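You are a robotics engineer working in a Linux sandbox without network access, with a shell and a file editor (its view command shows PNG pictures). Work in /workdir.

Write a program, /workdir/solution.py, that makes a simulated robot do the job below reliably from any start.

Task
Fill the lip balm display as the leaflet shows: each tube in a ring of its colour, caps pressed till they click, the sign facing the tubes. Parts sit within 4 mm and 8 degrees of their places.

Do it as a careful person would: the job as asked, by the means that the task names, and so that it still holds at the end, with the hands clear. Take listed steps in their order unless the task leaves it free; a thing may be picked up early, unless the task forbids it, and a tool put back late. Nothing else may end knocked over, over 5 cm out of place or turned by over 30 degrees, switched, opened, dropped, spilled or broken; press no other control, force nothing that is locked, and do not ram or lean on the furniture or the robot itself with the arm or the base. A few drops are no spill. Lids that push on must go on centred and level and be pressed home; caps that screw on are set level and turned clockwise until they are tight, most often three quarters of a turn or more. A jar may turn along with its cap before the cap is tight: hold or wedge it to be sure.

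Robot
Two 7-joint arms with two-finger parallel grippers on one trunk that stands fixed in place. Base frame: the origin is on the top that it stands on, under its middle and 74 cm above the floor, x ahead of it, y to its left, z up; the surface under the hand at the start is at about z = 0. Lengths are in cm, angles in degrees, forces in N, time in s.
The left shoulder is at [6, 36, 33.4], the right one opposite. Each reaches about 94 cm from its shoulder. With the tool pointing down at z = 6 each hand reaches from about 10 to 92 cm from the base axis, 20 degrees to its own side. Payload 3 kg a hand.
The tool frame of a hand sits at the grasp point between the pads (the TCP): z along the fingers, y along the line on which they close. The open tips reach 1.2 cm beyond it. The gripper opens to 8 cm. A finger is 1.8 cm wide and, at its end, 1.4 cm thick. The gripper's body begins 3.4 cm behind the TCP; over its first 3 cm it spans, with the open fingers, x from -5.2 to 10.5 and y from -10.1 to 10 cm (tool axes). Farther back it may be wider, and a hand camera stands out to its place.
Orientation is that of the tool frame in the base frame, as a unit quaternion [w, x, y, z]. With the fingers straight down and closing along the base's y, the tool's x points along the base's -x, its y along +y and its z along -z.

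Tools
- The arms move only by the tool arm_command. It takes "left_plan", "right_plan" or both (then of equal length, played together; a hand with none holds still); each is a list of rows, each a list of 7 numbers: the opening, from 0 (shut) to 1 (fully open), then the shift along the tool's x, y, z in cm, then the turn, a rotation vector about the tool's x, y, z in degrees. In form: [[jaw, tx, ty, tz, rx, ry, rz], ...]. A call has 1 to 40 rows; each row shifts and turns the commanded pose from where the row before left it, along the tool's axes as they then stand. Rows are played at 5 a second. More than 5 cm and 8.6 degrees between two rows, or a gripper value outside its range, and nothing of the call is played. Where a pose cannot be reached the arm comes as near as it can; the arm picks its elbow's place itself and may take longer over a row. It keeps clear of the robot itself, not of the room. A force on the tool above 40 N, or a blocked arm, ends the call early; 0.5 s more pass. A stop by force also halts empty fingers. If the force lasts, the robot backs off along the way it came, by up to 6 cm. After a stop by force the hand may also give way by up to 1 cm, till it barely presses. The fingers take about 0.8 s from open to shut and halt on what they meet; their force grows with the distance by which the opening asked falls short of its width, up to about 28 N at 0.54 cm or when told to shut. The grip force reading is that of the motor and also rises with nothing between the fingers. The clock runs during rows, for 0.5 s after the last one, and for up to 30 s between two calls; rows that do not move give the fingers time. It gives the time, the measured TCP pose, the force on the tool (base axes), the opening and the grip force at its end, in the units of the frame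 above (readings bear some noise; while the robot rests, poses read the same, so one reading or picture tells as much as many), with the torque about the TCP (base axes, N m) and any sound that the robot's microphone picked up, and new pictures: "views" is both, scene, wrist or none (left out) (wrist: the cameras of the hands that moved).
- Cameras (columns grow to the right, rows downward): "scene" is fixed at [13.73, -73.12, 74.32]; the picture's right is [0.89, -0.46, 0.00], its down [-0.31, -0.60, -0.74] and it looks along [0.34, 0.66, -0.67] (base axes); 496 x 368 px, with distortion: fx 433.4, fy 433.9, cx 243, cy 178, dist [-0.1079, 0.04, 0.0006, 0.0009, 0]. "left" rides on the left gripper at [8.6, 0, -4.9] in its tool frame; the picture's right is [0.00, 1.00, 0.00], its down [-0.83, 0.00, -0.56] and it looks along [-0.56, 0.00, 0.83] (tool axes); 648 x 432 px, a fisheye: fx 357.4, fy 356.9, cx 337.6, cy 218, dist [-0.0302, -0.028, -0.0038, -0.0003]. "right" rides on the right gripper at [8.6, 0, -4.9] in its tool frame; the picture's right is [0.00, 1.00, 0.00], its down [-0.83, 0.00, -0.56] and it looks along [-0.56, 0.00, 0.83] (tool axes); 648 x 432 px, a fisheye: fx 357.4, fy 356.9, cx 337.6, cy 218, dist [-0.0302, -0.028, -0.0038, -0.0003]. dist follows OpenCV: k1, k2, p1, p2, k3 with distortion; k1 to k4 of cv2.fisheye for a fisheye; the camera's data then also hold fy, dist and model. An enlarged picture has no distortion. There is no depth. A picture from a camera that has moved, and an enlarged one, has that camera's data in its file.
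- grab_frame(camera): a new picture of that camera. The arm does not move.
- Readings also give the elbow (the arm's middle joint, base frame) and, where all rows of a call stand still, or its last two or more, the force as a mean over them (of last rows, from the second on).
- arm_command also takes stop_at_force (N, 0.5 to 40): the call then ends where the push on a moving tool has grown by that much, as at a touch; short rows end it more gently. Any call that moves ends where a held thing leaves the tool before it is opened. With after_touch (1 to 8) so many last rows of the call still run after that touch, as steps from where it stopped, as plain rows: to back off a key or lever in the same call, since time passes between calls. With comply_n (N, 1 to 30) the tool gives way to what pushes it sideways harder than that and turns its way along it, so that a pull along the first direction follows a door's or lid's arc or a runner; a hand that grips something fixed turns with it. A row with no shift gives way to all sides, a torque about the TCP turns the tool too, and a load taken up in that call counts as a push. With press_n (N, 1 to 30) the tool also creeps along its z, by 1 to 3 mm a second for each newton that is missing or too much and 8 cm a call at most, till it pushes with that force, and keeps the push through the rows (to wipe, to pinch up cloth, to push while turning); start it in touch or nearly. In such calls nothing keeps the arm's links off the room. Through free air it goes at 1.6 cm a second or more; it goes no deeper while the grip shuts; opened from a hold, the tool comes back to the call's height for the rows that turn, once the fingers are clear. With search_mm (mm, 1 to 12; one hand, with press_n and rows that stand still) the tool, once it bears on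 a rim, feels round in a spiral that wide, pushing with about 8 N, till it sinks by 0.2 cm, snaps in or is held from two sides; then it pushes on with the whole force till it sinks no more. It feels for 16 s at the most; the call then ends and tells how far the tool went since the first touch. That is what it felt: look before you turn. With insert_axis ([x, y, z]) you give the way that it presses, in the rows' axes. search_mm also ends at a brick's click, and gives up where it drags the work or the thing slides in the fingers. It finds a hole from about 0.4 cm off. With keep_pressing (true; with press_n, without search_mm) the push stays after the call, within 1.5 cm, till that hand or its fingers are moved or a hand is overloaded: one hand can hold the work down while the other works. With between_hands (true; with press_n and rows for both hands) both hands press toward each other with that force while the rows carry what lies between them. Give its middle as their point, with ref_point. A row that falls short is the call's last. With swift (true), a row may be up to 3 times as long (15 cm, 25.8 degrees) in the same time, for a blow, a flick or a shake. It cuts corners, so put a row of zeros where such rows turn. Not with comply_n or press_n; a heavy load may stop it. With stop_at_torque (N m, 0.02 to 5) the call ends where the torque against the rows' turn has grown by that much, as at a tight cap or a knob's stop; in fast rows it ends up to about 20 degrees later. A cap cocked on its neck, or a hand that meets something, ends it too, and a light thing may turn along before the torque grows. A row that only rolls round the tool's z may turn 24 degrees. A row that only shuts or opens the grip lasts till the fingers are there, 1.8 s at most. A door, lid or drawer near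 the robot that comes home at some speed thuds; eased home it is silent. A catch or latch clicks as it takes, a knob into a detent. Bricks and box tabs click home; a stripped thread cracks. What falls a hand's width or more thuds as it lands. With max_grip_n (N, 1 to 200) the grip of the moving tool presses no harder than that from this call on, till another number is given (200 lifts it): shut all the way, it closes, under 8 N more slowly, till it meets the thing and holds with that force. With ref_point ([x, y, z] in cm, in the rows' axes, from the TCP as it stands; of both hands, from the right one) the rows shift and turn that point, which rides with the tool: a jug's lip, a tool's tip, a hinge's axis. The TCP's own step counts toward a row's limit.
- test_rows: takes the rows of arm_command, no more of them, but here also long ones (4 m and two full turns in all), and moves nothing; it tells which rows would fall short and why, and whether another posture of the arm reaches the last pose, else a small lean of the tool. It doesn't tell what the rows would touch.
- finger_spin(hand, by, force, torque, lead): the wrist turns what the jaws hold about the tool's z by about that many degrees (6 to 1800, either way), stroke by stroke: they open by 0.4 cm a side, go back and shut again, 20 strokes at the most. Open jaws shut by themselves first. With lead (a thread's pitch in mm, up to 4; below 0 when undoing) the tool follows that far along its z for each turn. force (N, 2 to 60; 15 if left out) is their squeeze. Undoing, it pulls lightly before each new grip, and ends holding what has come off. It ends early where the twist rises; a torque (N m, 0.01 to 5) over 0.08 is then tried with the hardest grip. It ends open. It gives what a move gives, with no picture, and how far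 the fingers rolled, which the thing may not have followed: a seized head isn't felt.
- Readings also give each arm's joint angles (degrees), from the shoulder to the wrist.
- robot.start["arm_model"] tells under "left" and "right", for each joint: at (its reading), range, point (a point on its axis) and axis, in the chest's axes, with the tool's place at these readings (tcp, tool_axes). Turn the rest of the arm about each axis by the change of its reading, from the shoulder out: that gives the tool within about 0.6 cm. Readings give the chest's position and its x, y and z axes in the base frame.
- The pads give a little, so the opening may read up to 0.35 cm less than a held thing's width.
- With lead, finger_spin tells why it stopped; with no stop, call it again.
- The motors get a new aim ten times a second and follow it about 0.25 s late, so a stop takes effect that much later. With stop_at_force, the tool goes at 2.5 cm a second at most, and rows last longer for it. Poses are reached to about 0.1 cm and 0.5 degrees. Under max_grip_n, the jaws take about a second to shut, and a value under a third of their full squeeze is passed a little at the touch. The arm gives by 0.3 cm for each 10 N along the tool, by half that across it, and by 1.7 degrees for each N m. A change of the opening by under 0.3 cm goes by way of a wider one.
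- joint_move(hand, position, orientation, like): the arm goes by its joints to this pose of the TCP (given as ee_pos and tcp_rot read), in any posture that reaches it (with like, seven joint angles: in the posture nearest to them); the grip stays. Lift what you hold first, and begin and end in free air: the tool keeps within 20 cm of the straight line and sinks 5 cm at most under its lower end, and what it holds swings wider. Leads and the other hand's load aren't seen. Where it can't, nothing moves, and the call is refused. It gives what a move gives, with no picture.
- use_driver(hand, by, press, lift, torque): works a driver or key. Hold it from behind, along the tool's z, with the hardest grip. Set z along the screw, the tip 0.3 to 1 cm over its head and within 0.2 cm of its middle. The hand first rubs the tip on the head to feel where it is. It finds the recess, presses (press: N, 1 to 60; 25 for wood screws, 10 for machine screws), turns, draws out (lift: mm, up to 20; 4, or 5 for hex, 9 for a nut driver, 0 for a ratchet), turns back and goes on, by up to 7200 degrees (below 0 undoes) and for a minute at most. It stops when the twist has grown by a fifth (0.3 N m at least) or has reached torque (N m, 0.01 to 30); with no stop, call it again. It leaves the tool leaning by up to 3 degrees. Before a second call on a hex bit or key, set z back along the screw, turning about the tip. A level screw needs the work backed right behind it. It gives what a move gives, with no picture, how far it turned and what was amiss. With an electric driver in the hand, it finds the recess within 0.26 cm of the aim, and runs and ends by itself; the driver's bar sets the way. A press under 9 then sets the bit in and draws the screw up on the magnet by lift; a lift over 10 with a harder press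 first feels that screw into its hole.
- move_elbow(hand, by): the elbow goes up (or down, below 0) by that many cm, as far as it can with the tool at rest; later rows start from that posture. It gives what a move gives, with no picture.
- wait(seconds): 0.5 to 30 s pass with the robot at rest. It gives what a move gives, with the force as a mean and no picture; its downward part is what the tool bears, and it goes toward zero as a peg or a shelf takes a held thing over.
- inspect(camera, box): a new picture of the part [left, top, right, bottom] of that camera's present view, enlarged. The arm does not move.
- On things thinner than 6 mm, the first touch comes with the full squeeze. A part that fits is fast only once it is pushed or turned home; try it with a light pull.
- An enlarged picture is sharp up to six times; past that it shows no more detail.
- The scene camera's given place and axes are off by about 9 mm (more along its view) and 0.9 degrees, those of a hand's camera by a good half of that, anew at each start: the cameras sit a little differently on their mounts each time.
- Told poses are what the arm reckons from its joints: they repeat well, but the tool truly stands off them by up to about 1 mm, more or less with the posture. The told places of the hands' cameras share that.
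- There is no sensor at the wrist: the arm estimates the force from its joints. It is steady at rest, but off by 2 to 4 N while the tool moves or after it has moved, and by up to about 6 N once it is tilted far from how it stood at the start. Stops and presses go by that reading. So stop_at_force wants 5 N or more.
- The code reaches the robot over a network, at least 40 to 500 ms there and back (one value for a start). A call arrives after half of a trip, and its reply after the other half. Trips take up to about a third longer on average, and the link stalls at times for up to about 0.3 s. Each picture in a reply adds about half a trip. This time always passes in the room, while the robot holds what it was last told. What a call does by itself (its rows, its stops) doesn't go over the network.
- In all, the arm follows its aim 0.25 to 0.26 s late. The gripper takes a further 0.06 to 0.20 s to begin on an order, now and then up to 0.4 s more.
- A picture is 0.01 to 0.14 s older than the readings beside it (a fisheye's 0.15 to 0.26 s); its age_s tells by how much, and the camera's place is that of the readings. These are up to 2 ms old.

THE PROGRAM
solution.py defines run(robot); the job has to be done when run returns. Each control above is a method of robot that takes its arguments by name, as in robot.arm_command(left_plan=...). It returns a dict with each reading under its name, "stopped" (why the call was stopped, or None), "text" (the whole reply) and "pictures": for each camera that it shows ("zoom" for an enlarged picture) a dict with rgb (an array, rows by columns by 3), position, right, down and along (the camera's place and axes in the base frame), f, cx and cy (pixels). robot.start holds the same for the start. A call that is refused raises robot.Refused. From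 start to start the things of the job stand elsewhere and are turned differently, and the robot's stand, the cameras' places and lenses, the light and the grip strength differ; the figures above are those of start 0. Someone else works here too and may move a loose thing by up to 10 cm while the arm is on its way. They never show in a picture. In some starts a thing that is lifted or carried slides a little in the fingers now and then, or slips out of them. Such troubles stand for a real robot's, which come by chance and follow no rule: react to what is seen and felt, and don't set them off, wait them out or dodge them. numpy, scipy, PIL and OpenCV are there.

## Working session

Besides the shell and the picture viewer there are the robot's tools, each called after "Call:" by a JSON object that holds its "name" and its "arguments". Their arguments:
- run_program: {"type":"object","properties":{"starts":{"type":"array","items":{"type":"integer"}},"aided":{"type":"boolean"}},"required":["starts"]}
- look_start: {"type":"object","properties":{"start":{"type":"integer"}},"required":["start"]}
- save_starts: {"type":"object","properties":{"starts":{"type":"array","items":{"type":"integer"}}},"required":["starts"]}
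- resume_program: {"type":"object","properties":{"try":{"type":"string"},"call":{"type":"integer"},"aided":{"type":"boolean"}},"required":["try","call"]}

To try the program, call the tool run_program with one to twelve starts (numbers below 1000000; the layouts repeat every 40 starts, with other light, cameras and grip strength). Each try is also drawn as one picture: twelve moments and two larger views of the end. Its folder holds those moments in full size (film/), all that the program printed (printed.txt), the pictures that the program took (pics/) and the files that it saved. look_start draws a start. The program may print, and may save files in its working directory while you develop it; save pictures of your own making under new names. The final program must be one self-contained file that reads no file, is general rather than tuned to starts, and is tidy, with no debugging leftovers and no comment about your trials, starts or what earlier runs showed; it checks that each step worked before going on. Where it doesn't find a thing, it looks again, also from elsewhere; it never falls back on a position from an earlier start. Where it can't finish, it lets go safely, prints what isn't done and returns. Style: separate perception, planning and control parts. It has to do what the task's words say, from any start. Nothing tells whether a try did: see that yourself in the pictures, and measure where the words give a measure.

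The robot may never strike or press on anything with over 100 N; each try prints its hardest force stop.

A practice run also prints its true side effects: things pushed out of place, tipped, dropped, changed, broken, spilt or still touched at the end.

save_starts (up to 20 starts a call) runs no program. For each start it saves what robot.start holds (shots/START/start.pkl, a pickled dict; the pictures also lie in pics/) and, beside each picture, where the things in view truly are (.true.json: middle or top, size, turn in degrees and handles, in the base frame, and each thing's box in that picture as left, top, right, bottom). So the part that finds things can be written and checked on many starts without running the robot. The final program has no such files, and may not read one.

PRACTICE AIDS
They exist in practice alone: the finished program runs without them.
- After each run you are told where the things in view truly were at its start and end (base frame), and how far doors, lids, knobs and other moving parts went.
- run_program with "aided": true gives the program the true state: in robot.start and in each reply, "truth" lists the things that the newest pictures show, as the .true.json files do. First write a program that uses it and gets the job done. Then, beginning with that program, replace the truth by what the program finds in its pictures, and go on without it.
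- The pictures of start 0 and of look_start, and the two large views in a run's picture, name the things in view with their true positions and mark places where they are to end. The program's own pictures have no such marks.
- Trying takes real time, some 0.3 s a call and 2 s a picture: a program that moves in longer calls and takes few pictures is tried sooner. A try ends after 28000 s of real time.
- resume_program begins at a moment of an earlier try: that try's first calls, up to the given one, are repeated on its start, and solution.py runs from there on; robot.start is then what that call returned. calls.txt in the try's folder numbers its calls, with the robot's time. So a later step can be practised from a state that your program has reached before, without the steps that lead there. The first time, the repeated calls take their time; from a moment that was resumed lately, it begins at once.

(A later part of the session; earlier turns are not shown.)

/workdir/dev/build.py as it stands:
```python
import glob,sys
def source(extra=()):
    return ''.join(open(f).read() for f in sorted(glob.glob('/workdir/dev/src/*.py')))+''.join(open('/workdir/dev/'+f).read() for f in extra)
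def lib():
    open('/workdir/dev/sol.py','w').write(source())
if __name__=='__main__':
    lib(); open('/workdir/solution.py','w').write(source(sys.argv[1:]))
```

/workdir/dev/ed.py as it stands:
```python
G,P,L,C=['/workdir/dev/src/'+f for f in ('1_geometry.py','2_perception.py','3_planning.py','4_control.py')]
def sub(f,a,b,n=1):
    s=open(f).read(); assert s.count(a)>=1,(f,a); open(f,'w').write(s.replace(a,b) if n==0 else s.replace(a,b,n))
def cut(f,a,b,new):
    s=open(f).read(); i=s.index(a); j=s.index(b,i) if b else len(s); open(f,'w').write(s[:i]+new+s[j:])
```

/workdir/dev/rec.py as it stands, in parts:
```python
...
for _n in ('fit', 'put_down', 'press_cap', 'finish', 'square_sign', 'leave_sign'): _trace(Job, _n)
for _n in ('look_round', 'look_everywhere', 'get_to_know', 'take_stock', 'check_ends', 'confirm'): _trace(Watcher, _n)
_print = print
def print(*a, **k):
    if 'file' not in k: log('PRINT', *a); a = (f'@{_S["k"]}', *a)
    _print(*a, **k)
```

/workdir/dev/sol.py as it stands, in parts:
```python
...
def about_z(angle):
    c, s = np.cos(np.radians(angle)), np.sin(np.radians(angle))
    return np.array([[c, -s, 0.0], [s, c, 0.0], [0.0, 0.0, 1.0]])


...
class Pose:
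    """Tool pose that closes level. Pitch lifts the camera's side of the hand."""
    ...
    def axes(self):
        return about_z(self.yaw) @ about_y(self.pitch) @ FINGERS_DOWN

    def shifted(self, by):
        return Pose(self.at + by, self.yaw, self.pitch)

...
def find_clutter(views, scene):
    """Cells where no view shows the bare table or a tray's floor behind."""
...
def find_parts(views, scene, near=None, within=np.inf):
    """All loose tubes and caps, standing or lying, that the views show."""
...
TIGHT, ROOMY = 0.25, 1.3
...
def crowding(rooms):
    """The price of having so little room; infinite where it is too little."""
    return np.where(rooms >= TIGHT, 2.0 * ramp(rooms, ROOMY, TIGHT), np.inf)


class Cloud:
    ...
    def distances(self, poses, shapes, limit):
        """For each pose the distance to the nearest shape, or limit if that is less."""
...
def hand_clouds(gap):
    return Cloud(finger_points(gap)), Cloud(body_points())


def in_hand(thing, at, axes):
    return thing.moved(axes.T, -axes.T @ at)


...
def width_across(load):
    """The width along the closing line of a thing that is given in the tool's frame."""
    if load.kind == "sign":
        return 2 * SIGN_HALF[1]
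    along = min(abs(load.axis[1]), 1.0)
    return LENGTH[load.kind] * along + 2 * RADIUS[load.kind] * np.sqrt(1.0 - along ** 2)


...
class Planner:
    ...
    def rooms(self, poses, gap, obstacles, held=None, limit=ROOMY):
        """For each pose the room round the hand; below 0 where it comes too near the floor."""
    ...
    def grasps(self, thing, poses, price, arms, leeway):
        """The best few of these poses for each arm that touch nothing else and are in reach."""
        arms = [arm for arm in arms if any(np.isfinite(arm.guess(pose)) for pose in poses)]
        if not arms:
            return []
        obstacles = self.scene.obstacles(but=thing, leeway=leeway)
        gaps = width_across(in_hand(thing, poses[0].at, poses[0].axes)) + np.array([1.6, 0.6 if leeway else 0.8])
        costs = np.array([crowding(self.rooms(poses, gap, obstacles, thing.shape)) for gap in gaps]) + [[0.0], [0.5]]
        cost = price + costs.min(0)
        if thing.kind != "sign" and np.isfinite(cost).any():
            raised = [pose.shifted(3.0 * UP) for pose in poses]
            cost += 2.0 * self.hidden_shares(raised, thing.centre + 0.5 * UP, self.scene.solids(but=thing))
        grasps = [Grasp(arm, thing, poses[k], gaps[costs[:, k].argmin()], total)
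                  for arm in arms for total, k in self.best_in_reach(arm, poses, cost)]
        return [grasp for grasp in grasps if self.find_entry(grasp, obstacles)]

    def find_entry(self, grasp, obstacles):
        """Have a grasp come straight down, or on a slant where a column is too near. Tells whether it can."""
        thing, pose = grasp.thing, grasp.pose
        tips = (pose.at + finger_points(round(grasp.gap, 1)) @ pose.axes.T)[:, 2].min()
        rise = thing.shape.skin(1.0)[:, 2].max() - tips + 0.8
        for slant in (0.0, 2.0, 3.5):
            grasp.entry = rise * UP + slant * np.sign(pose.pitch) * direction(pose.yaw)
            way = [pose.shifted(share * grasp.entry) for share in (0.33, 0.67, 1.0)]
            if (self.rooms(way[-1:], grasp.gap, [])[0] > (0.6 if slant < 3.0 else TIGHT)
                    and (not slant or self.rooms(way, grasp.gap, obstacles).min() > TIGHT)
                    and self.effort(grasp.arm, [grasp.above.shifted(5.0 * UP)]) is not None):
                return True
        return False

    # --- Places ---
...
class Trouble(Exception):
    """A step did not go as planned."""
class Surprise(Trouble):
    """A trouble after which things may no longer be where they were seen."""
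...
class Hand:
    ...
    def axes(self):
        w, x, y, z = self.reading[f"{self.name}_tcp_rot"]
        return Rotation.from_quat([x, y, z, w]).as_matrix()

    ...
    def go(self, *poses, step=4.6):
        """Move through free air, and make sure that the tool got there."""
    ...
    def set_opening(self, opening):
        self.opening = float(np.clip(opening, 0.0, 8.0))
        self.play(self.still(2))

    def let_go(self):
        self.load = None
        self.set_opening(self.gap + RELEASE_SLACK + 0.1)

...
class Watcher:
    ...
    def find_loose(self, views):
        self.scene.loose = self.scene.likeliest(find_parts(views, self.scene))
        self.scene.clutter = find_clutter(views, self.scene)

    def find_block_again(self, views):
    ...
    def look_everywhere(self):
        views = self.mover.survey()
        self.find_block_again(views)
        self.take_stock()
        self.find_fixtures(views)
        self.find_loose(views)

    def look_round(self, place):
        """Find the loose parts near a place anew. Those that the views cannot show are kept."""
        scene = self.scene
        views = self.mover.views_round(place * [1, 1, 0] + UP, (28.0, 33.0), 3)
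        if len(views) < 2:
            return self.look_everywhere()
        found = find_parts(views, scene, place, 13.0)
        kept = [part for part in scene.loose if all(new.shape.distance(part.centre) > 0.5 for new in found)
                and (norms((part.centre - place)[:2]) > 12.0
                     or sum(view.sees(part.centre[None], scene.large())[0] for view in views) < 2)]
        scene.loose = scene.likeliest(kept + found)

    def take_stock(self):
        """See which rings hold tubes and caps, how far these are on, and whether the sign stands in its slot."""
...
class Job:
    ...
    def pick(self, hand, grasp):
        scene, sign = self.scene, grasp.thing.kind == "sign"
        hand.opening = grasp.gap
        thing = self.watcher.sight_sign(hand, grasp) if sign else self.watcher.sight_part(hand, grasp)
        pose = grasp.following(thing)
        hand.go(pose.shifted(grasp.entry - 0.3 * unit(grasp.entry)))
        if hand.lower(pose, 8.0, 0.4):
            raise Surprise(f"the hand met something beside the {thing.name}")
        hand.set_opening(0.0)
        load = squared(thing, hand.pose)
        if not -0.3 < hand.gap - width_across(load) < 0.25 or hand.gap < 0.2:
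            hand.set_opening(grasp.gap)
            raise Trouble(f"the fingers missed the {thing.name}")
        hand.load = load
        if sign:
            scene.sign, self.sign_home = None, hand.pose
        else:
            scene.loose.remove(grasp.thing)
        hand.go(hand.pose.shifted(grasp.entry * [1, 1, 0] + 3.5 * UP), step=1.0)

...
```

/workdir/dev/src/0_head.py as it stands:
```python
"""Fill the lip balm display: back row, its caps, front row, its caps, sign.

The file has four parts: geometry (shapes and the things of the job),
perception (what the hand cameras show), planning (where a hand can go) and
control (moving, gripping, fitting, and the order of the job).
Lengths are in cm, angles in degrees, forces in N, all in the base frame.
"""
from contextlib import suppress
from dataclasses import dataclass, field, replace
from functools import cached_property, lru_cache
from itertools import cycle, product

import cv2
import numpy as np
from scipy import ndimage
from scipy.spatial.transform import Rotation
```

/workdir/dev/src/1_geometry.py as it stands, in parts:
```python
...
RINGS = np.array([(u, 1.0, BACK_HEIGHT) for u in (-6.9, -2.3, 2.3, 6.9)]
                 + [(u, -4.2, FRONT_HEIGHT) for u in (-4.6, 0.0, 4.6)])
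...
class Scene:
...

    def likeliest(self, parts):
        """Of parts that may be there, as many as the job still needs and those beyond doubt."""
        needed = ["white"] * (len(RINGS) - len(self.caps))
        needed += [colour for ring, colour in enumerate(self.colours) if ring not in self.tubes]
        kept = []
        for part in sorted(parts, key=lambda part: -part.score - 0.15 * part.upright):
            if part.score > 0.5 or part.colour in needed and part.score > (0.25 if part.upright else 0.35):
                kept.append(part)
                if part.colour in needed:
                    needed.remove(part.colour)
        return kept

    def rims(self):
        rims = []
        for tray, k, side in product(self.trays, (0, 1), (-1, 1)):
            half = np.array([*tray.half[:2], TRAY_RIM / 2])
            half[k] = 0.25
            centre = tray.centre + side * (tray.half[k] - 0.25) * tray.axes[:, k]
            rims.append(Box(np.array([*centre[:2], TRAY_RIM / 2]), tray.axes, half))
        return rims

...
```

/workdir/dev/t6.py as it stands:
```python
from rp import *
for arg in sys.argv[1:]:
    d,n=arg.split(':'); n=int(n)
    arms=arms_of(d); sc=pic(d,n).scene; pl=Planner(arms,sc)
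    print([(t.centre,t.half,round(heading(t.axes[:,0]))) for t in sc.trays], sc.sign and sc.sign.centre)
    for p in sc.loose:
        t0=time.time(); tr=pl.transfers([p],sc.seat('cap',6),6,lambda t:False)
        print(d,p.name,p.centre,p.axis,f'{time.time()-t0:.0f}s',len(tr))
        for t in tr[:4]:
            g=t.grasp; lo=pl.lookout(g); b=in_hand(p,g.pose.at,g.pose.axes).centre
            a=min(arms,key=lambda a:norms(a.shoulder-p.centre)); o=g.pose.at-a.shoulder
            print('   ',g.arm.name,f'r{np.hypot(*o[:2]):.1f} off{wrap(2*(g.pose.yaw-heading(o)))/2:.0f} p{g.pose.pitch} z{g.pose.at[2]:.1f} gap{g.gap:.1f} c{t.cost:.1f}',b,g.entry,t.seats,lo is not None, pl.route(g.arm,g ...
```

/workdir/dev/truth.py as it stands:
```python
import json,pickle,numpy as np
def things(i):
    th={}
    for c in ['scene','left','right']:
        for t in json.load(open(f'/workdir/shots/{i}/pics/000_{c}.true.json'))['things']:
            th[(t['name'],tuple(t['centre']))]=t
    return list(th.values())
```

View /workdir/dev/v.png

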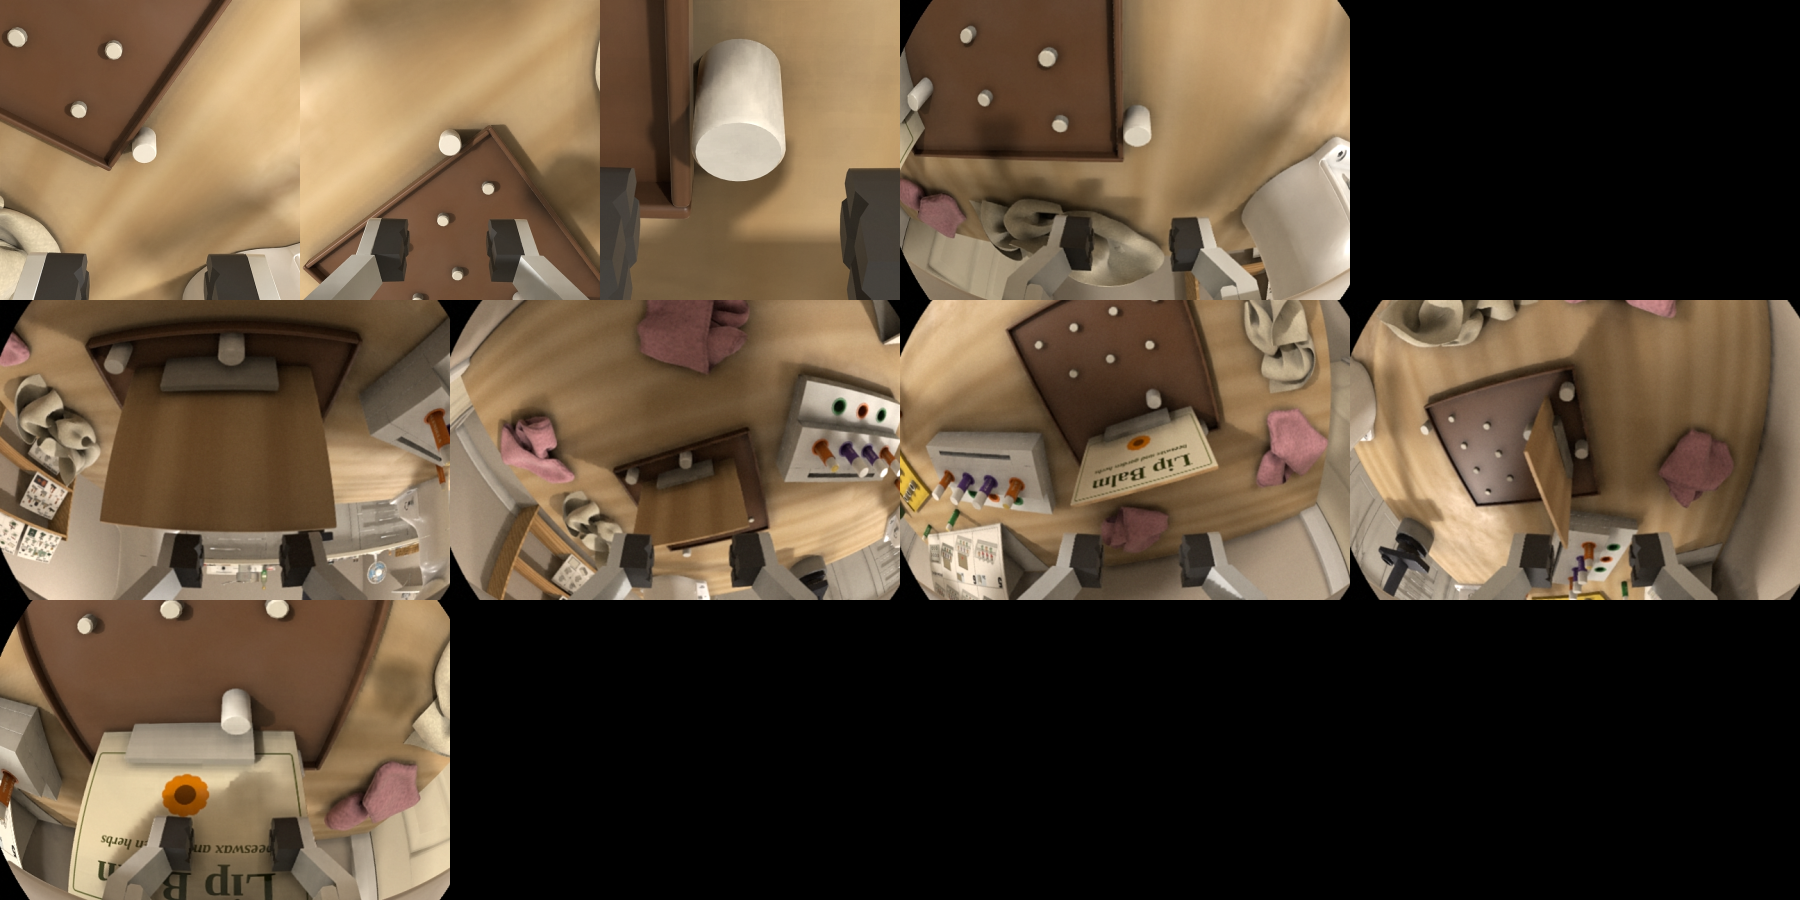

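```bash
cd /workdir/dev; export OMP_NUM_THREADS=1; grep -n "TRAY_RIM\b.*=\|PAD_MIDDLE.*=\|FINGER_REACH.*=" src/1_geometry.py; cat > tmp1.py <<'E'
from ed import *
sub(L,'''        gaps = width_across(in_hand(thing, poses[0].at, poses[0].axes)) + np.array([1.6, 0.6 if leeway else 0.8])
        costs = np.array([crowding(self.rooms(poses, gap, obstacles, thing.shape)) for gap in gaps]) + [[0.0], [0.5]]
        cost = price + costs.min(0)
''','''        width = width_across(in_hand(thing, poses[0].at, poses[0].axes))
        gaps = width + np.array([1.6, 0.6 if leeway else 0.8])
        shut = hand_clouds(round(width, 1))[0].distances(poses, obstacles, ROOMY) + 0.1
        costs = np.array([crowding(np.minimum(self.rooms(poses, gap, obstacles, thing.shape), shut)) + extra
                          for gap, extra in zip(gaps, (0.0, 0.5))])
        cost = price + costs.min(0)
''')
sub(C,'''            raise Trouble(f"the fingers missed the {thing.name}")''','''            raise Surprise(f"the fingers missed the {thing.name}")''')
E
python tmp1.py; python t6.py 021_start226:62 2>&1 | cut -c1-200; cat tplan.py
```

```text
10:PAD_MIDDLE, FINGER_REACH = 0.3, 1.2
28:TRAY_FLOOR, TRAY_RIM = 0.5, 1.1
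[(array([ 32.07, -42.57,   0.  ]), array([11.08, 10.15,  0.5 ]), 9), (array([36.38, 18.38,  0.  ]), array([10.12, 10.88,  0.5 ]), 90)] [43.47 18.16  6.58]
021_start226 orange tube [ 22.07 -23.86   3.  ] [0. 0. 1.] 0s 8
    left r20.2 off33 p-10.0 z4.2 gap3.2 c2.0 [ 0.16 -0.    1.19] [0.   0.   3.94] True True True True
    left r20.2 off23 p-10.0 z4.2 gap3.2 c2.1 [0.16 0.   1.19] [0.   0.   3.94] True True True True
    left r20.1 off23 p0.0 z4.2 gap3.2 c2.2 [0.  0.  1.2] [0.  0.  3.8] True True True True
    left r20.1 off33 p0.0 z4.2 gap3.2 c2.2 [0.  0.  1.2] [0.  0.  3.8] True True True True
021_start226 white cap [40.54 20.96  1.55] [0. 0. 1.] 1s 4
    right r37.5 off24 p-30.0 z2.3 gap3.2 c5.2 [0.24 0.   0.72] [0.  0.  2.6] True True True True
    right r37.5 off24 p-30.0 z2.5 gap3.2 c5.4 [0.33 0.   0.86] [0.   0.   2.43] True True True True
    right r37.5 off14 p-30.0 z2.3 gap3.2 c5.9 [0.24 0.   0.72] [0.  0.  2.6] True True True True
    right r37.5 off14 p-30.0 z2.5 gap3.2 c6.1 [0.32 0.   0.86] [0.   0.   2.43] True True True True
021_start226 white cap [46.21 25.25  1.55] [0. 0. 1.] 3s 9
    left r41.7 off55 p-40.0 z3.0 gap3.2 c5.3 [0.8  0.   1.26] [0.   0.   1.87] False False True True
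    left r41.7 off55 p-35.0 z3.0 gap3.2 c5.3 [0.72 0.   1.32] [0.   0.   1.85] False False True True
    left r41.7 off65 p-40.0 z3.0 gap3.2 c5.3 [0.8  0.   1.26] [0.   0.   1.87] False False True True
    left r41.8 off45 p-35.0 z3.0 gap3.2 c5.4 [0.72 0.   1.32] [0.   0.   1.85] False False True True
021_start226 white cap [24.75 25.35  1.05] [0. 0. 1.] 2s 8
    left r21.7 off29 p40.0 z2.2 gap3.2 c5.7 [-0.61  0.    1.03] [0.   0.   2.17] False True True True
    right r21.7 off29 p40.0 z2.2 gap3.2 c5.8 [-0.61  0.    1.03] [0.   0.   2.17] False True True True
    right r21.6 off-60 p0.0 z2.6 gap3.2 c5.9 [0.   0.   1.55] [0.  0.  1.5] False False True True
    right r21.6 off-50 p0.0 z2.6 gap3.2 c6.0 [0.   0.   1.55] [0.  0.  1.5] False True True True
021_start226 green tube [ 48.21 -26.29   3.  ] [0. 0. 1.] 0s 4
    right r43.3 off17 p0.0 z4.2 gap3.2 c0.3 [0.  0.  1.2] [0.  0.  3.8] True True True True
    right r43.3 off7 p0.0 z4.2 gap3.2 c0.3 [0.  0.  1.2] [0.  0.  3.8] True True True True
    left r43.3 off-43 p0.0 z4.2 gap3.2 c0.4 [0.  0.  1.2] [0.  0.  3.8] True True True True
    left r43.3 off-33 p0.0 z4.2 gap3.2 c0.4 [0.  0.  1.2] [0.  0.  3.8] True True True True
021_start226 green tube [ 50.5  -49.67   3.  ] [0. 0. 1.] 0s 2
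    right r46.6 off37 p0.0 z4.2 gap3.2 c0.0 [0.  0.  1.2] [0.  0.  3.8] True True True True
    right r46.6 off27 p0.0 z4.2 gap3.2 c0.0 [0.  0.  1.2] [0.  0.  3.8] True True True True
021_start226 white cap [46.   17.29  1.55] [0. 0. 1.] 1s 2
    left r44.3 off25 p-30.0 z2.5 gap3.2 c4.6 [0.33 0.   0.86] [0.   0.   2.43] True True True True
    right r44.3 off25 p-30.0 z2.5 gap3.2 c4.6 [0.33 0.   0.86] [0.   0.   2.43] True True True True
import build; build.lib()
from sol import *
import pickle,time,sys
from truth import things
np.set_printoptions(precision=1, suppress=True, linewidth=200)
st=pickle.load(open('/workdir/shots/0/start.pkl','rb'))
arms=[Arm(h,st['arm_model'][h],np.array(st['chest position'])) for h in HANDS]
def scene(i):
    sc=Scene(robot_shapes(arms))
    for t in things(i):
        c=np.array(t['centre'],float); n=t['name']
        if n=='display block': sc.block=Block(c*[1,1,0],t['yaw'])
        elif 'sign' in n: sc.sign=Sign(c,about_z(t.get('yaw',-90))); sc.holder=sc.sign.holder()
        elif 'leaflet' in n: pass
        elif 'cap' in n: sc.loose.append(Part('cap','white',c,UP if t.get('tilt',0)<20 else direction({2:0,4:45,5:0,25:0}.get(i,0))))
        else: sc.loose.append(Part('tube',n.split()[0],c,UP))
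    sc.colours='orange purple purple orange green orange green'.split()
    if sc.sign:
        ax=about_y(LEAFLET_LEAN); half=np.array([7,21.5,15.]); foot=np.array([54.35 if max(p.centre[0] for p in sc.loose if p.centre[1]<sc.sign.centre[1]-31)>47 or sc.sign.centre[0]>41 else 49.35,sc.sign.centre[1]-52,0])
        sc.leaflet=Box(foot+ax@(half*[1,0,1]),ax,half)
        sc.trays=[Box((sc.sign.centre-7*sc.sign.axes[:,1])*[1,1,0],sc.sign.axes,np.array([10.,10.9,.5]))]
    return sc
LOG=[];NP={}
def do(i):
    sc=scene(i); pl=Planner(arms,sc); out=[]; t0=time.time()
    for row in ROWS:
        for kind in ('tube','cap'):
            for ring in row:
                seat=sc.block.seat(ring,kind,'')
                for n in range(3):
                    c=[p for p in sc.loose if p.kind==kind and (kind=='cap' or p.colour==sc.colours[ring])]
                    if not c: out.append('?'); break
                    tr=pl.transfers(c,seat,ring,lambda t:False)
                    if not tr: out.append(f'FAIL{kind}{ring}{[p.centre for p in c]}'); sc.loose.remove(c[0]); break
                    g=tr[0].grasp; pose=tr[0].goal; sc.loose.remove(g.thing); LOG.append((i,g.arm.name,g.pose.at,g.pose.yaw,g.pose.pitch,g.gap))
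                    tight='T' if g.gap<2.3 else ''
                    if tr[0].seats: out.append(f'{g.arm.name[0]}{tr[0].cost:.0f}{tight}'); NP[g.pose.pitch]=NP.get(g.pose.pitch,0)+1; break
                    q=g.load.moved(pose.axes,pose.at)
                    if q.axis[2]>.9: q=replace(q,axis=UP)
                    sc.loose.append(q); out.append(f'[{kind[0]}{ring}{tight} {g.arm.name[0]}{g.thing.centre[:2]}p{g.pose.pitch:.0f}>{pose.pitch:.0f} c{g.cost:.1f}]')
                (sc.tubes if kind=='tube' else sc.caps).add(ring)
    if sc.sign:
        tr=pl.transfers([sc.sign],sc.block.sign_seat(),None,lambda t:False)
        out.append(f'S{tr[0].grasp.arm.name[0]}{tr[0].grasp.pose.pitch:.0f}c{tr[0].cost:.1f}' if tr else 'SIGNFAIL')
    out=[o for o in out if len(o)>2 or o[-1] in '56789']; print(i,' '.join(out),f'{time.time()-t0:.0f}s',flush=True)
if __name__=='__main__':
    for i in sys.argv[1:]: do(int(i))
    print(NP)
```

```bash
cd /workdir/dev; export OMP_NUM_THREADS=1; cat > tmp1.py <<'E'
from ed import *
cut(G,'    def likeliest(self, parts):','    def rims(self):','''    def lacking(self, parts):
        """The colours of the parts that the job still needs besides these."""
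        needed = Counter(colour for ring, colour in enumerate(self.colours) if ring not in self.tubes)
        needed["white"] = len(RINGS) - len(self.caps)
        return needed - Counter(part.colour for part in parts)

    def likeliest(self, parts):
        """Of parts that may be there, as many as the job still needs and those beyond doubt."""
        kept = []
        for part in sorted(parts, key=lambda part: -part.score - 0.15 * part.upright):
            if part.score > 0.5 or part.colour in self.lacking(kept) and part.score > (0.25 if part.upright else 0.35):
                kept.append(part)
        return kept

''')
sub('/workdir/dev/src/0_head.py','from contextlib','from collections import Counter\nfrom contextlib')
sub(C,'''        self.scene.loose = self.scene.likeliest(find_parts(views, self.scene))
        self.scene.clutter = find_clutter(views, self.scene)
''','''        """Find the loose parts. Where one is lacking, look closer at what faintly resembles it."""
        scene = self.scene
        found = find_parts(views, scene)
        scene.loose = scene.likeliest(found)
        scene.clutter = find_clutter(views, scene)
        faint = [part for part in found if part not in scene.loose and part.colour in scene.lacking(scene.loose)]
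        for part in sorted(faint, key=lambda part: -part.score)[:3]:
            if part.colour in scene.lacking(scene.loose) and self.look_closer(part.centre):
                scene.clutter = find_clutter(views, scene)
''')
sub(C,'''    def look_round(self, place):
        """Find the loose parts near a place anew. Those that the views cannot show are kept."""
''','''    def look_round(self, place):
        if not self.look_closer(place):
            self.look_everywhere()

    def look_closer(self, place):
        """Find the loose parts near a place anew, keeping those out of sight. Tells whether that could be done."""
''')
sub(C,'''            return self.look_everywhere()
''','''            return False
''')
sub(C,'''        scene.loose = scene.likeliest(kept + found)
''','''        scene.loose = scene.likeliest(kept + found)
        return True
''')
E
python tmp1.py; grep -n "class Part" -B2 -A12 src/1_geometry.py; sed -i "s/for _n in ('look_round',/for _n in ('look_closer',/" rec.py; cat x1.py; cat tsign.py; python tsign.py '021_*' 2>&1 | tail -12
```

```text
163-
164-@dataclass(eq=False)
165:class Part:
166-    """A tube or a cap; its axis runs toward the balm or the closed end."""
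167-    kind: str
168-    colour: str
169-    centre: np.ndarray
170-    axis: np.ndarray
171-    score: float = 0.0
172-    ends_known: bool = False
173-
174-    @property
175-    def shape(self):
176-        return Rod(self.centre, self.axis, RADIUS[self.kind], LENGTH[self.kind] / 2)
177-
def run(robot):
    job = _S['job'] = Job(Recorder(robot))
    try: print('undone', job.do())
    except Exception: log(_tb.format_exc()); print(_tb.format_exc()[-600:])
    print('t', _S['t'], 'pics', _S['n'], 'calls', _S['k'])
from rp import *
import os
for d in sorted(glob.glob('/workdir/runs/'+sys.argv[1])):
    out=[]
    fs=sorted(glob.glob(d+'/p[0-9]*.pkl')); 
    for f in fs[-22:]:
        r=pickle.load(open(f,'rb')); T=r['truth'] or []
        s=[t for t in T if 'sign' in t['name']]; b=[t for t in T if 'block' in t['name']]
        if s and b and s[0]['centre'][2]>8.5:
            s,b=s[0],b[0]; seat=Block(np.array(b['centre'])*[1,1,0],b['yaw']).sign_seat()
            o=(np.array(s['centre'])-seat.centre)@seat.axes
            if abs(o[2])<.4: 
                e=f"{np.round(o,1)}t{s.get('tilt')}"
                if not out or out[-1]!=e: out.append(e)
    print(os.path.basename(d),*out)
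021_start223 [0.1 0.  0. ]t0
021_start226 [ 0.1 -0.5  0. ]t5 [ 0.1 -0.4  0. ]t4 [ 0.1 -0.2  0. ]t3
021_start228 [-0.  -0.2  0. ]t2
021_start229 [-0.  -0.4  0. ]t5
021_start231 [-0.  -0.4  0. ]t5 [-0.   0.1  0. ]t0
021_start232 [ 0. -0.  0.]t0
021_start234 [-0.1  0.1  0. ]t1
021_start235 [-0.  -0.4  0. ]t5 [0. 0. 0.]t0
021_start236 [-0.   0.4  0. ]t5 [ 0.  -0.1  0. ]t0
021_start239 [0. 0. 0.]t0
```

```bash
cd /workdir/dev; ./lg 020_start213 338 346 230 all | grep -v measure_;  ./lg 021_start232 322 330 230 all | grep -v measure_
```

```text
  #338 t613 arm l 10  [34.52, 42.18, 18.76] F [0.2, -1.2, 0.5] g 3.19 q [1, -23, -7, 164, -21, 55, -30]
  #339 t614 arm l 3  [34.43, 42.17, 17.33] F [-1.5, 1.0, 0.6] g 3.19 q [1, -21, -7, 165, -22, 52, -29]
  #340 p087 [204, 83, 470, 349]
    find_parts w(34.2,42.5)0.98 w(34.8,34.7)0.92 wL(28.7,50.8)0.28 wL(35.1,52.0)0.23
  #341 t617 arm l 3  [34.41, 42.19, 18.38] F [-0.9, 0.6, 0.3] g 3.19 q [1, -23, -7, 165, -21, 54, -30]
  #342 t620 arm l 9  [34.15, 42.7, 18.31] F [2.1, 0.7, 2.1] g 3.19 q [20, -44, -58, 174, -26, 40, -76]
  #343 t622 arm l 11  [34.13, 42.68, 9.99] F [1.9, 0.6, 2.5] g 3.19 q [45, -28, -88, 174, -33, 18, -78] left hand out of reach, approached as far as the arm can: row 6 (row 6: the arm would meet the robot's body; short by 0.7 cm a
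PRINT the left arm fell short
  #344 t624 arm l 6  [34.14, 42.68, 13.97] F [0.8, 0.3, 1.7] g 3.19 q [31, -39, -74, 174, -37, 31, -73]
  #345 t626 arm l 8  [34.1, 42.75, 25.96] F [-0.2, 0.9, 2.4] g 3.19 q [21, -61, -52, 169, -27, 60, -68]
  #346 t628 joi l 0 {'hand': 'left', 'position': [41.36842963385781, 54.683527109056485, 31.0], 'orientation': [0.0, 0.5749554175143218, 0.8181847394512635, 0.0], 'like': [-28.511705595017297, -24.727232771639443, -0.0016201316107
attempt @346 cap 4
  #322 t554 arm l 5  [32.01, -32.85, 15.45] F [2.4, -1.1, -0.2] g 3.22 q [51, 48, 19, 77, 7, 59, -99]
  #323 p082 [205, 82, 471, 348]
  #325 t557 arm l 10  [24.63, -26.57, 15.43] F [1.1, 1.6, 0.5] g 3.22 q [64, 26, 10, 117, 15, 20, -42]
  #326 p083 [204, 83, 470, 349]
    find_parts g(22.9,-36.4)0.73 wL(30.6,-40.3)0.33 wL(30.6,-34.6)0.58
  #327 t561 arm l 6  [24.54, -26.57, 28.08] F [1.0, -0.3, -0.2] g 3.22 q [63, 14, 9, 115, 12, 35, -37] left hand out of reach, approached as far as the arm can: row 3 (row 3: the arm would meet the other arm; short by 1.1 cm and 0
PRINT the left arm fell short
  #328 t562 arm l 2  [24.56, -26.59, 28.04] F [0.7, 0.1, -0.7] g 3.22 q [63, 14, 9, 115, 12, 35, -37]
  #329 t564 joi l 0 {'hand': 'left', 'position': [41.33533905932738, 0.6546609406726276, 31.0], 'orientation': [0.0, 0.6072994238687478, 0.7944730390445524, 0.0], 'like': [45.00058168507205, -7.537840403649604, 0.00022562647555765
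attempt @329 tube 6
pick @330 left green tube [ 22.9  -36.15   3.  ] pose [ 23.01 -36.05   4.16] 40 30.0 gap 3.2 cost 6.0
```

```bash
cd /workdir/dev; for r in 021_start229 021_start226; do n=$(grep -m1 "^attempt.*sign" /workdir/runs/$r/log.txt | sed 's/.*@\([0-9]*\).*/\1/'); m=$(grep -m1 "^square_sign" /workdir/runs/$r/log.txt | sed 's/.*@\([0-9]*\).*/\1/'); ./lg $r $m $((m+34)) 150 all | sed 's/ q \[.*\]//' ; echo; done; sed -n 8,45p src/1_geometry.py
```

```text
  #799 p255 
    measure_block [35.15 -4.91  0.12] -98.91 d [ 0.01 -0.05  0.  ] sup 0.99 err [ 0.05 -0.01  0.12] yaw -99.0 tilt 0
square_sign @799
  #800 t1488 arm r 3  [39.43, -5.63, 20.88] F [-2.3, -1.7, 0.9] g 0.36
  #801 t1492 arm r 22 {'stop_at_force': 9.0} [39.46, -5.61, 14.44] F [-0.9, -1.7, 1.2] g 0.36 stopped in row 18 (right
  #802 t1493 arm r 4  [39.46, -5.63, 15.44] F [-1.1, -1.0, 0.2] g 0.36
  #803 t1495 arm r 4  [40.68, -5.79, 15.79] F [-2.2, -1.8, 0.5] g 0.36
  #804 p256 
    measure_load [-0.03  0.    3.72] 0.1 d [-0.01 -0.05 -0.  ] 0.0 sup 0.83 err [0.01 0.03 0.07] yaw -99.0 tilt 0 own 0.5
    measure_block [35.18 -4.94  0.12] -98.92 d [ 0.03 -0.03 -0.  ] sup 1.00 err [ 0.08 -0.04  0.12] yaw -99.0 tilt 0
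  #805 t1496 arm r 3  [40.75, -5.85, 15.27] F [-0.9, -2.5, 0.4] g 0.36
  #806 t1497 arm r 3  [40.76, -5.84, 14.81] F [-0.5, -2.0, 0.7] g 0.36
  #807 t1501 arm r 13 {'stop_at_force': 9.0} [40.74, -5.82, 12.86] F [-2.6, -2.4, 0.1] g 0.36 stopped in row 13 (right
  #808 t1502 arm r 2  [40.74, -5.82, 12.85] F [-2.2, -2.2, -0.5] g 1.05
leave_sign @808
  #809 t1504 arm r 2  [40.73, -5.82, 12.85] F [-2.5, -2.1, -0.6] g 3.66
  #810 t1506 arm r 8  [40.7, -5.85, 17.82] F [-1.6, -0.1, -0.5] g 3.66
confirm @810
  #811 p257 
    lean_in_slot 4.6
  #812 t1510 arm r 14 {'stop_at_force': 8.0} [40.69, -5.84, 12.89] F [-1.1, -2.5, 1.4] g 3.66
  #813 t1511 arm r 2  [40.69, -5.84, 12.9] F [-1.0, -2.4, 1.7] g 0.36
  #814 t1512 arm r 2  [40.69, -5.84, 12.89] F [-1.0, -2.2, 1.7] g 1.05
  #815 t1514 arm r 2  [40.69, -5.84, 12.89] F [-1.2, -1.9, 1.8] g 3.66
  #816 t1516 arm r 7  [40.78, -5.77, 17.84] F [-1.2, -3.6, 0.2] g 3.66
confirm @816
  #817 p258 
    lean_in_slot 4.6
  #818 t1520 arm r 14 {'stop_at_force': 8.0} [40.77, -5.76, 12.89] F [-1.6, -1.0, 0.0] g 3.66
  #819 t1521 arm r 2  [40.77, -5.76, 12.89] F [-1.8, -0.9, -0.3] g 0.36
  #820 t1522 arm r 2  [40.77, -5.76, 12.89] F [-1.6, -0.9, -0.3] g 1.05
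  #821 t1524 arm r 2  [40.77, -5.76, 12.88] F [-1.7, -0.8, -0.4] g 3.66
  #822 t1526 arm r 7  [40.7, -5.8, 17.86] F [-0.5, -1.5, 0.1] g 3.66
confirm @822
  #823 p259 
    lean_in_slot 4.5
finish @823
take_stock @823
  #825 t1528 arm r 3  [40.75, -5.8, 20.79] F [-0.7, -1.9, -0.4] g 3.66
  #826 t1533 arm r 20  [40.9, 0.79, 27.61] F [-2.6, -1.3, -0.6] g 3.66
  #827 p260 [209, 90, 461, 342]
  #829 t1539 arm r 25  [27.48, -10.43, 27.37] F [-0.8, -3.1, -0.2] g 3.66
  #830 p261 [209, 91, 461, 343]
  #832 t1542 arm r 13  [27.57, 0.86, 27.46] F [-1.8, -1.0, -0.2] g 3.66
  #833 p262 [210, 90, 462, 342]
    measure_block [35.13 -4.88  0.07] -98.87 d [-0.05  0.06 -0.05] sup 0.78 err [0.03 0.02 0.07] yaw -99.0 tilt 0
    measure_part orange tube [37.14  1.75  5.88] d [-0.04 -0.03 -0.19] sup 0.29 err [-0.06  0.05 -0.12] yaw 49.0 tilt 0
    measure_part orange tube [37.2   1.77  6.5 ] d [ 0.02 -0.01 -0.02] sup 0.29 err [-0.    0.07  0.5 ] yaw 49.0 tilt 0
    height_in_seat orange tube None
    measure_part white cap [37.2   1.77  8.73] d [ 0.02 -0.01 -0.04] sup 0.67 err [0.   0.07 0.03] yaw -31.0 tilt 0
    measure_part white cap [37.2   1.77  8.76] d [ 0.02 -0.02 -0.46] sup 0.65 err [0.   0.07 0.06] yaw -31.0 tilt 0
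    height_in_seat white cap -0.04
    measure_part purple tube [36.45 -2.76  5.8 ] d [-0.03 -0.   -0.27] sup 0.29 err [ 0.05  0.14 -0.2 ] yaw -164.0 tilt 0
    measure_part purple tube [36.47 -2.78  6.45] d [-0.   -0.02 -0.07] sup 0.28 err [0.07 0.12 0.45] yaw -164.0 tilt 0
    height_in_seat purple tube None
    measure_part white cap [36.43 -2.79  8.73] d [-0.04 -0.03 -0.04] sup 0.71 err [0.03 0.11 0.03] yaw 107.0 tilt 0
    measure_part white cap [36.44 -2.79  8.77] d [-0.04 -0.03 -0.45] sup 0.66 err [0.04 0.11 0.07] yaw 107.0 tilt 0
    height_in_seat white cap -0.04
    measure_part purple tube [35.73 -7.34  5.82] d [-0.03 -0.03 -0.25] sup 0.29 err [ 0.03  0.06 -0.18] yaw 25.0 tilt 0
    measure_part purple tube [35.75 -7.34  6.51] d [-0.02 -0.04 -0.01] sup 0.32 err [0.05 0.06 0.51] yaw 25.0 tilt 0
    height_in_seat purple tube None
    measure_part white cap [35.72 -7.34  8.74] d [-0.04 -0.04 -0.03] sup 0.74 err [0.02 0.06 0.04] yaw 30.0 tilt 0
    measure_part white cap [35.72 -7.34  8.77] d [-0.04 -0.03 -0.45] sup 0.71 err [0.02 0.06 0.07] yaw 30.0 tilt 0
    height_in_seat white cap -0.03
    measure_part orange tube [ 35.03 -11.83   5.86] d [-0.03  0.02 -0.21] sup 0.27 err [ 0.03  0.07 -0.14] yaw -23.0 tilt 0
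    measure_part orange tube [ 35.04 -11.84   6.51] d [-0.01  0.01 -0.01] sup 0.29 err [0.04 0.06 0.51] yaw -23.0 tilt 0
    height_in_seat orange tube None
    measure_part white cap [ 35.02 -11.85   8.74] d [-0.03  0.01 -0.03] sup 0.69 err [0.02 0.05 0.04] yaw 118.0 tilt 0
    measure_part white cap [ 35.03 -11.84   8.77] d [-0.03  0.01 -0.45] sup 0.65 err [0.03 0.06 0.07] yaw 118.0 tilt 0
    height_in_seat white cap -0.03
    measure_part green tube [31.68  0.28  4.06] d [-0.01 -0.03 -0.21] sup 0.26 err [-0.02 -0.02 -0.14] yaw 81.0 tilt 0
    measure_part green tube [31.74  0.31  4.64] d [ 0.05 -0.   -0.08] sup 0.28 err [0.04 0.01 0.44] yaw 81.0 tilt 0
    height_in_seat green tube None
    measure_part white cap [31.71  0.34  6.92] d [ 0.02  0.03 -0.05] sup 0.64 err [0.01 0.04 0.02] yaw -74.0 tilt 0
    measure_part white cap [31.72  0.33  6.97] d [ 0.03  0.02 -0.46] sup 0.63 err [0.02 0.03 0.07] yaw -74.0 tilt 0
    height_in_seat white cap -0.05
    measure_part orange tube [30.98 -4.25  4.07] d [ 0.   -0.02 -0.2 ] sup 0.23 err [ 0.08  0.05 -0.13] yaw -118.0 tilt 0
    measure_part orange tube [30.97 -4.26  4.7 ] d [-0.01 -0.03 -0.02] sup 0.28 err [0.07 0.04 0.5 ] yaw -118.0 tilt 0
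    height_in_seat orange tube None
    measure_part white cap [30.93 -4.26  6.93] d [-0.05 -0.02 -0.04] sup 0.64 err [0.03 0.04 0.03] yaw 179.0 tilt 0
    measure_part white cap [30.93 -4.26  6.98] d [-0.05 -0.02 -0.45] sup 0.63 err [0.03 0.04 0.08] yaw 179.0 tilt 0
    height_in_seat white cap -0.04
    measure_part green tube [30.31 -8.78  4.23] d [ 0.04 -0.   -0.04] sup 0.68 err [0.01 0.02 0.03] yaw 148.0 tilt 0
    measure_part green tube [30.31 -8.77  4.28] d [ 0.04  0.   -0.44] sup 0.67 err [0.01 0.03 0.08] yaw 148.0 tilt 0
    height_in_seat green tube -0.04
    measure_part white cap [30.34 -8.8   7.13] d [ 0.07 -0.02  0.16] sup 0.16 err [-0.56 -4.5   0.23] yaw 179.0 tilt 0
    measure_part white cap [30.22 -8.75  7.42] d [-0.05  0.03  0.  ] sup 0.13 err [-0.68 -4.45  0.52] yaw 179.0 tilt 0
    height_in_seat white cap None
    lean_in_slot 4.7

  #619 p149 
    measure_block [41.48 -6.26 -0.01] 67.11 d [-0.01  0.05 -0.05] sup 0.99 err [-0.02  0.04 -0.01] yaw 67.0 tilt 0
square_sign @619
  #620 t1113 arm r 3  [37.56, -4.6, 20.94] F [0.2, 2.1, -1.3] g 0.37 stops so far: 1, the hardest at 51 N
  #621 t1117 arm r 23 {'stop_at_force': 9.0} [37.59, -4.61, 14.43] F [0.3, 0.5, 0.6] g 0.37 stops so far: 1, the h
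  #622 t1118 arm r 4  [37.55, -4.63, 15.38] F [0.2, 1.5, -2.8] g 0.37 stops so far: 1, the hardest at 51 N
  #623 t1120 arm r 4  [36.39, -4.12, 15.87] F [0.7, 1.3, -2.4] g 0.37 stops so far: 1, the hardest at 51 N
  #624 p150 
    measure_load [-0.14 -0.05  3.84] 0.3 d [-0.15  0.04 -0.  ] 0.0 sup 0.87 err [-0.03 -0.04 -0.07] yaw 67.0 tilt 0 own 0.5
    measure_block [41.49 -6.24 -0.01] 67.11 d [ 0.01  0.02 -0.  ] sup 1.00 err [-0.01  0.06 -0.01] yaw 67.0 tilt 0
  #625 t1121 arm r 3  [36.5, -3.94, 15.26] F [1.1, 0.6, -1.0] g 0.37 stops so far: 1, the hardest at 51 N
  #626 t1123 arm r 3  [36.41, -3.91, 14.77] F [0.0, 1.1, 0.0] g 0.37 stops so far: 1, the hardest at 51 N
  #627 t1126 arm r 13 {'stop_at_force': 9.0} [36.44, -3.86, 12.83] F [0.3, 1.9, 1.4] g 0.37 stops so far: 1, the h
  #628 t1127 arm r 2  [36.43, -3.86, 12.83] F [0.1, 1.0, 1.2] g 1.05 stops so far: 1, the hardest at 51 N
leave_sign @628
  #629 t1129 arm r 2  [36.43, -3.86, 12.83] F [0.4, 1.0, 1.1] g 3.57 stops so far: 1, the hardest at 51 N
  #630 t1131 arm r 7  [36.49, -3.88, 17.82] F [0.7, 1.2, -1.5] g 3.57 stops so far: 1, the hardest at 51 N
confirm @630
  #631 p151 
    lean_in_slot 4.7
  #632 t1133 arm r 7  [37.36, -4.64, 31.07] F [-0.5, 2.8, -1.4] g 3.57 stops so far: 1, the hardest at 51 N
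  #633 t1138 joi r 0 {'hand': 'right', 'position': [37.36, -4.64, 31.07], 'orientation': [0.000455714601859846, 0.8402671978139888, 0.542171863691486,
  #634 t1140 arm r 7  [36.44, -3.85, 17.74] F [0.0, 2.4, -0.3] g 3.57 stops so far: 1, the hardest at 51 N
  #635 t1143 arm r 14 {'stop_at_force': 8.0} [36.35, -3.85, 12.81] F [-1.0, 2.5, 0.8] g 3.57 stops so far: 1, the hard
  #636 t1144 arm r 2  [36.36, -3.85, 12.82] F [-0.2, 1.7, 1.2] g 0.37 stops so far: 1, the hardest at 51 N
  #637 t1146 arm r 2  [36.35, -3.85, 12.81] F [-0.9, 2.0, 1.1] g 1.05 stops so far: 1, the hardest at 51 N
  #638 t1147 arm r 2  [36.35, -3.85, 12.81] F [-0.8, 1.7, 1.1] g 3.57 stops so far: 1, the hardest at 51 N
  #639 t1149 arm r 8  [36.42, -3.9, 17.84] F [1.1, 1.6, -1.7] g 3.57 stops so far: 1, the hardest at 51 N
confirm @639
  #640 p152 
    lean_in_slot 3.8
  #641 t1153 arm r 14 {'stop_at_force': 8.0} [36.48, -3.9, 12.82] F [-0.8, 1.2, 0.9] g 3.57 stops so far: 1, the hardes
  #642 t1154 arm r 2  [36.47, -3.9, 12.83] F [-0.3, 2.3, 1.4] g 0.37 stops so far: 1, the hardest at 51 N
  #643 t1156 arm r 2  [36.47, -3.9, 12.82] F [0.2, 1.4, 0.6] g 1.05 stops so far: 1, the hardest at 51 N
  #644 t1157 arm r 2  [36.48, -3.9, 12.82] F [0.2, 0.8, 0.9] g 3.57 stops so far: 1, the hardest at 51 N
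  #645 t1160 arm r 8  [36.41, -3.82, 17.78] F [-0.2, 2.1, -3.1] g 3.57 stops so far: 1, the hardest at 51 N
confirm @645
  #646 p153 
    lean_in_slot 2.5
finish @646
take_stock @646
  #648 t1162 arm r 3  [36.4, -3.82, 20.79] F [0.6, 1.7, -1.6] g 3.57 stops so far: 1, the hardest at 51 N
  #649 t1164 arm r 8  [50.6, -3.73, 27.36] F [-0.8, 0.5, -1.2] g 3.57 stops so far: 1, the hardest at 51 N
  #650 p154 [212, 89, 464, 341]
  #652 t1170 arm r 25  [34.2, -9.53, 27.24] F [2.8, 0.3, -1.5] g 3.57 stops so far: 1, the hardest at 51 N
  #653 p155 [210, 88, 464, 342]

UP = np.array([0.0, 0.0, 1.0])
FINGERS_DOWN = np.diag([-1.0, 1.0, -1.0])
PAD_MIDDLE, FINGER_REACH = 0.3, 1.2

LENGTH = {"tube": 6.0, "cap": 2.1}
RADIUS = {"tube": 0.8, "cap": 0.82}
BODY_LENGTH, NECK_RADIUS, BALM_RADIUS, CROWN_RADIUS = 4.6, 0.64, 0.515, 0.74
CAPPED_LENGTH, CLICK_TRAVEL = 6.75, 0.45

BLOCK_HALF_LENGTH, BLOCK_HALF_WIDTH, BLOCK_STEP = 10.5, 6.8, -1.6
BACK_HEIGHT, FRONT_HEIGHT = 4.6, 2.8
RINGS = np.array([(u, 1.0, BACK_HEIGHT) for u in (-6.9, -2.3, 2.3, 6.9)]
                 + [(u, -4.2, FRONT_HEIGHT) for u in (-4.6, 0.0, 4.6)])
ROWS = (range(0, 4), range(4, 7))
RING_RADIUS, HOLE_DEPTH = 1.275, 1.6
SLOT = np.array([0.0, 5.6, BACK_HEIGHT])

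SIGN_HALF = np.array([6.9, 0.2, 6.0])
FLOWER_HEIGHT, FLOWER_RADIUS = -1.1, 1.3
ENTRY = {"tube": HOLE_DEPTH, "cap": LENGTH["tube"] + LENGTH["cap"] - CAPPED_LENGTH, "sign": HOLE_DEPTH}
TRAY_FLOOR, TRAY_RIM = 0.5, 1.1
LEAFLET_LEAN, LEAFLET_LENGTH = 26.8, 30.0
FAR_LIMIT = 69.0


def norms(vectors):
    return np.sqrt(np.einsum("...i,...i", vectors, vectors))


def unit(vectors):
    return vectors / (norms(vectors)[..., None] + 1e-12)


def wrap(angle, middle=0.0):
    return (angle - middle + 180.0) % 360.0 - 180.0 + middle


def ramp(value, low, high):
```

```bash
cd /workdir/dev; cat x2.py; sed -n 815,826p /workdir/runs/021_start229/calls.txt | cut -c1-150; grep -n "class Sign" -B1 -A32 src/1_geometry.py; grep -n "def sign_seat" -A6 src/1_geometry.py
```

```text
def run(robot):
    import re
    job=Job(robot); L,R=job.hands; mv=job.mover
    base=L.arm.shoulder*[1,1,0]
    def probe(hand,az,yaw,pitch,z):
        far=Pose(base+26*direction(az)+z*UP,yaw,pitch)
        way=hand.arm.sweep(hand.pose,far.at_height(24.)); way=way[(len(way)-1)%4::4]+[far]
        radii=np.arange(21.,8.9,-0.75)
        rows=hand.rows(way+[Pose(base+r*direction(az)+z*UP,yaw,pitch) for r in radii],60.,100.)
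        t=robot.test_rows(**{hand.name+'_plan':rows})['text']
        if 'every row' in t: return '<9'
        m=re.search(r'\(row (\d+): ([^;]*); short by ([\d.]+)',t)
        k=int(m.group(1))-1-(len(rows)-len(radii)); why=m.group(2)
        return f'{"way" if k<0 else round(radii[k]+float(m.group(3)),1)}'+('' if 'body' in why else 'O' if 'other arm' in why else 'J')
    out=open('probe.txt','w')
    for hand,other,park in ((L,R,0),(R,L,50),(R,L,110)):
        mv.park(other)
        if park==110: mv.fly(L,Pose(L.arm.shoulder+40*direction(110),110.).at_height(32.))
        mv.draw_in(hand)
        for pitch,off in ((55,0),(55,-40),(55,40),(-33,20)):
            for hand.opening in (3.,8.):
                print(hand.name[0],park,'p',pitch,'off',off,'open',hand.opening,*[probe(hand,-25,-25+off+(180 if pitch<=0 else 0),pitch,z) for z in (2.3,4.5,6.5,8.5,11,14,18)],file=out,flush=True)
815 1513.9 s arm_command
816 1516.0 s arm_command
817 1516.1 s grab_frame
818 1519.8 s arm_command
819 1521.3 s arm_command
820 1522.5 s arm_command
821 1523.9 s arm_command
822 1525.9 s arm_command
823 1526.0 s grab_frame
824 1526.7 s test_rows
825 1528.0 s arm_command
826 1532.6 s arm_command
198-@dataclass(eq=False)
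199:class Sign:
200-    """The sign's axes: x along its width, y out of its back, z toward its top."""
201-    centre: np.ndarray
202-    axes: np.ndarray
203-    kind = name = "sign"
204-
205-    @property
206-    def shape(self):
207-        return Box(self.centre, self.axes, SIGN_HALF)
208-
209-    @property
210-    def axis(self):
211-        return self.axes[:, 2]
212-
213-    @property
214-    def foot(self):
215-        return self.centre - self.axis * SIGN_HALF[2]
216-
217-    @property
218-    def yaw(self):
219-        return heading(self.axes[:, 0])
220-
221-    def holder(self):
222-        return Box(self.foot + 1.0 * UP, about_z(self.yaw), np.array([4.1, 0.85, 1.55]))
223-
224-    def moved(self, axes, shift):
225-        return Sign(axes @ self.centre + shift, axes @ self.axes)
226-
227-
228-@dataclass(eq=False)
229-class Block:
230-    """The display's axes: x along its rows, y toward its slot."""
231-    origin: np.ndarray
249:    def sign_seat(self):
250-        return Sign(self.place(SLOT) + (SIGN_HALF[2] - HOLE_DEPTH) * UP, about_z(self.yaw))
251-
252-
253-def finger_shapes(at, axes, gap):
254-    """Rough boxes round both fingers, for telling what they hide."""
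255-    boxes = (((0.0, 0.7, 0.3), (0.9, 0.7, 0.9)), ((0.0, 1.35, -2.0), (1.1, 1.35, 1.4)))
```

```bash
cd /workdir/dev; export OMP_NUM_THREADS=1; cat > x3.py <<'E'
def run(robot):
    class H(Hand):
        def __init__(s, robot, name):
            s.robot, s.name, s.reading, s.opening, s.load, s.parked, s.clicked = robot, name, robot.start, 3.6, None, False, False
    hand = H(robot, 'right')
    hand.reading = robot.wait(seconds=0.5)
    above = hand.pose; y = about_z(-98.9)[:, 1]
    hold = Pose(np.array([40.74, -5.82, 12.87]), above.yaw, above.pitch)
    print(hand.axes[:, 1], hand.axes[:, 2])
    def see():
        T = robot.grab_frame(camera='right')['truth']
        s = [t for t in T if 'sign' in t['name']][0]
        return f"{s['centre']} t{s['tilt']}"
    for d in (0, 0.15, 0.3, 0.45, 0.0, -0.15, -0.3, -0.45, 0.0, 0.2, -0.2):
        hand.go(hold.shifted(d * y), step=1.0)
        hand.go(hold.shifted(d * y), step=1.0)
        hand.set_opening(0.0); a = see(); F = hand.force @ y; off = (hand.at - hold.at) @ y
        hand.let_go(); b = see()
        hand.set_opening(3.6); robot.wait(seconds=4.0)
        print(d, f'{off:.2f} F{F:.1f} roll {np.degrees(hand.axes[:, 2] @ y):.1f}', a, '|', b, '|', see())
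E
python build.py x3.py
```

```text
(no output)
```

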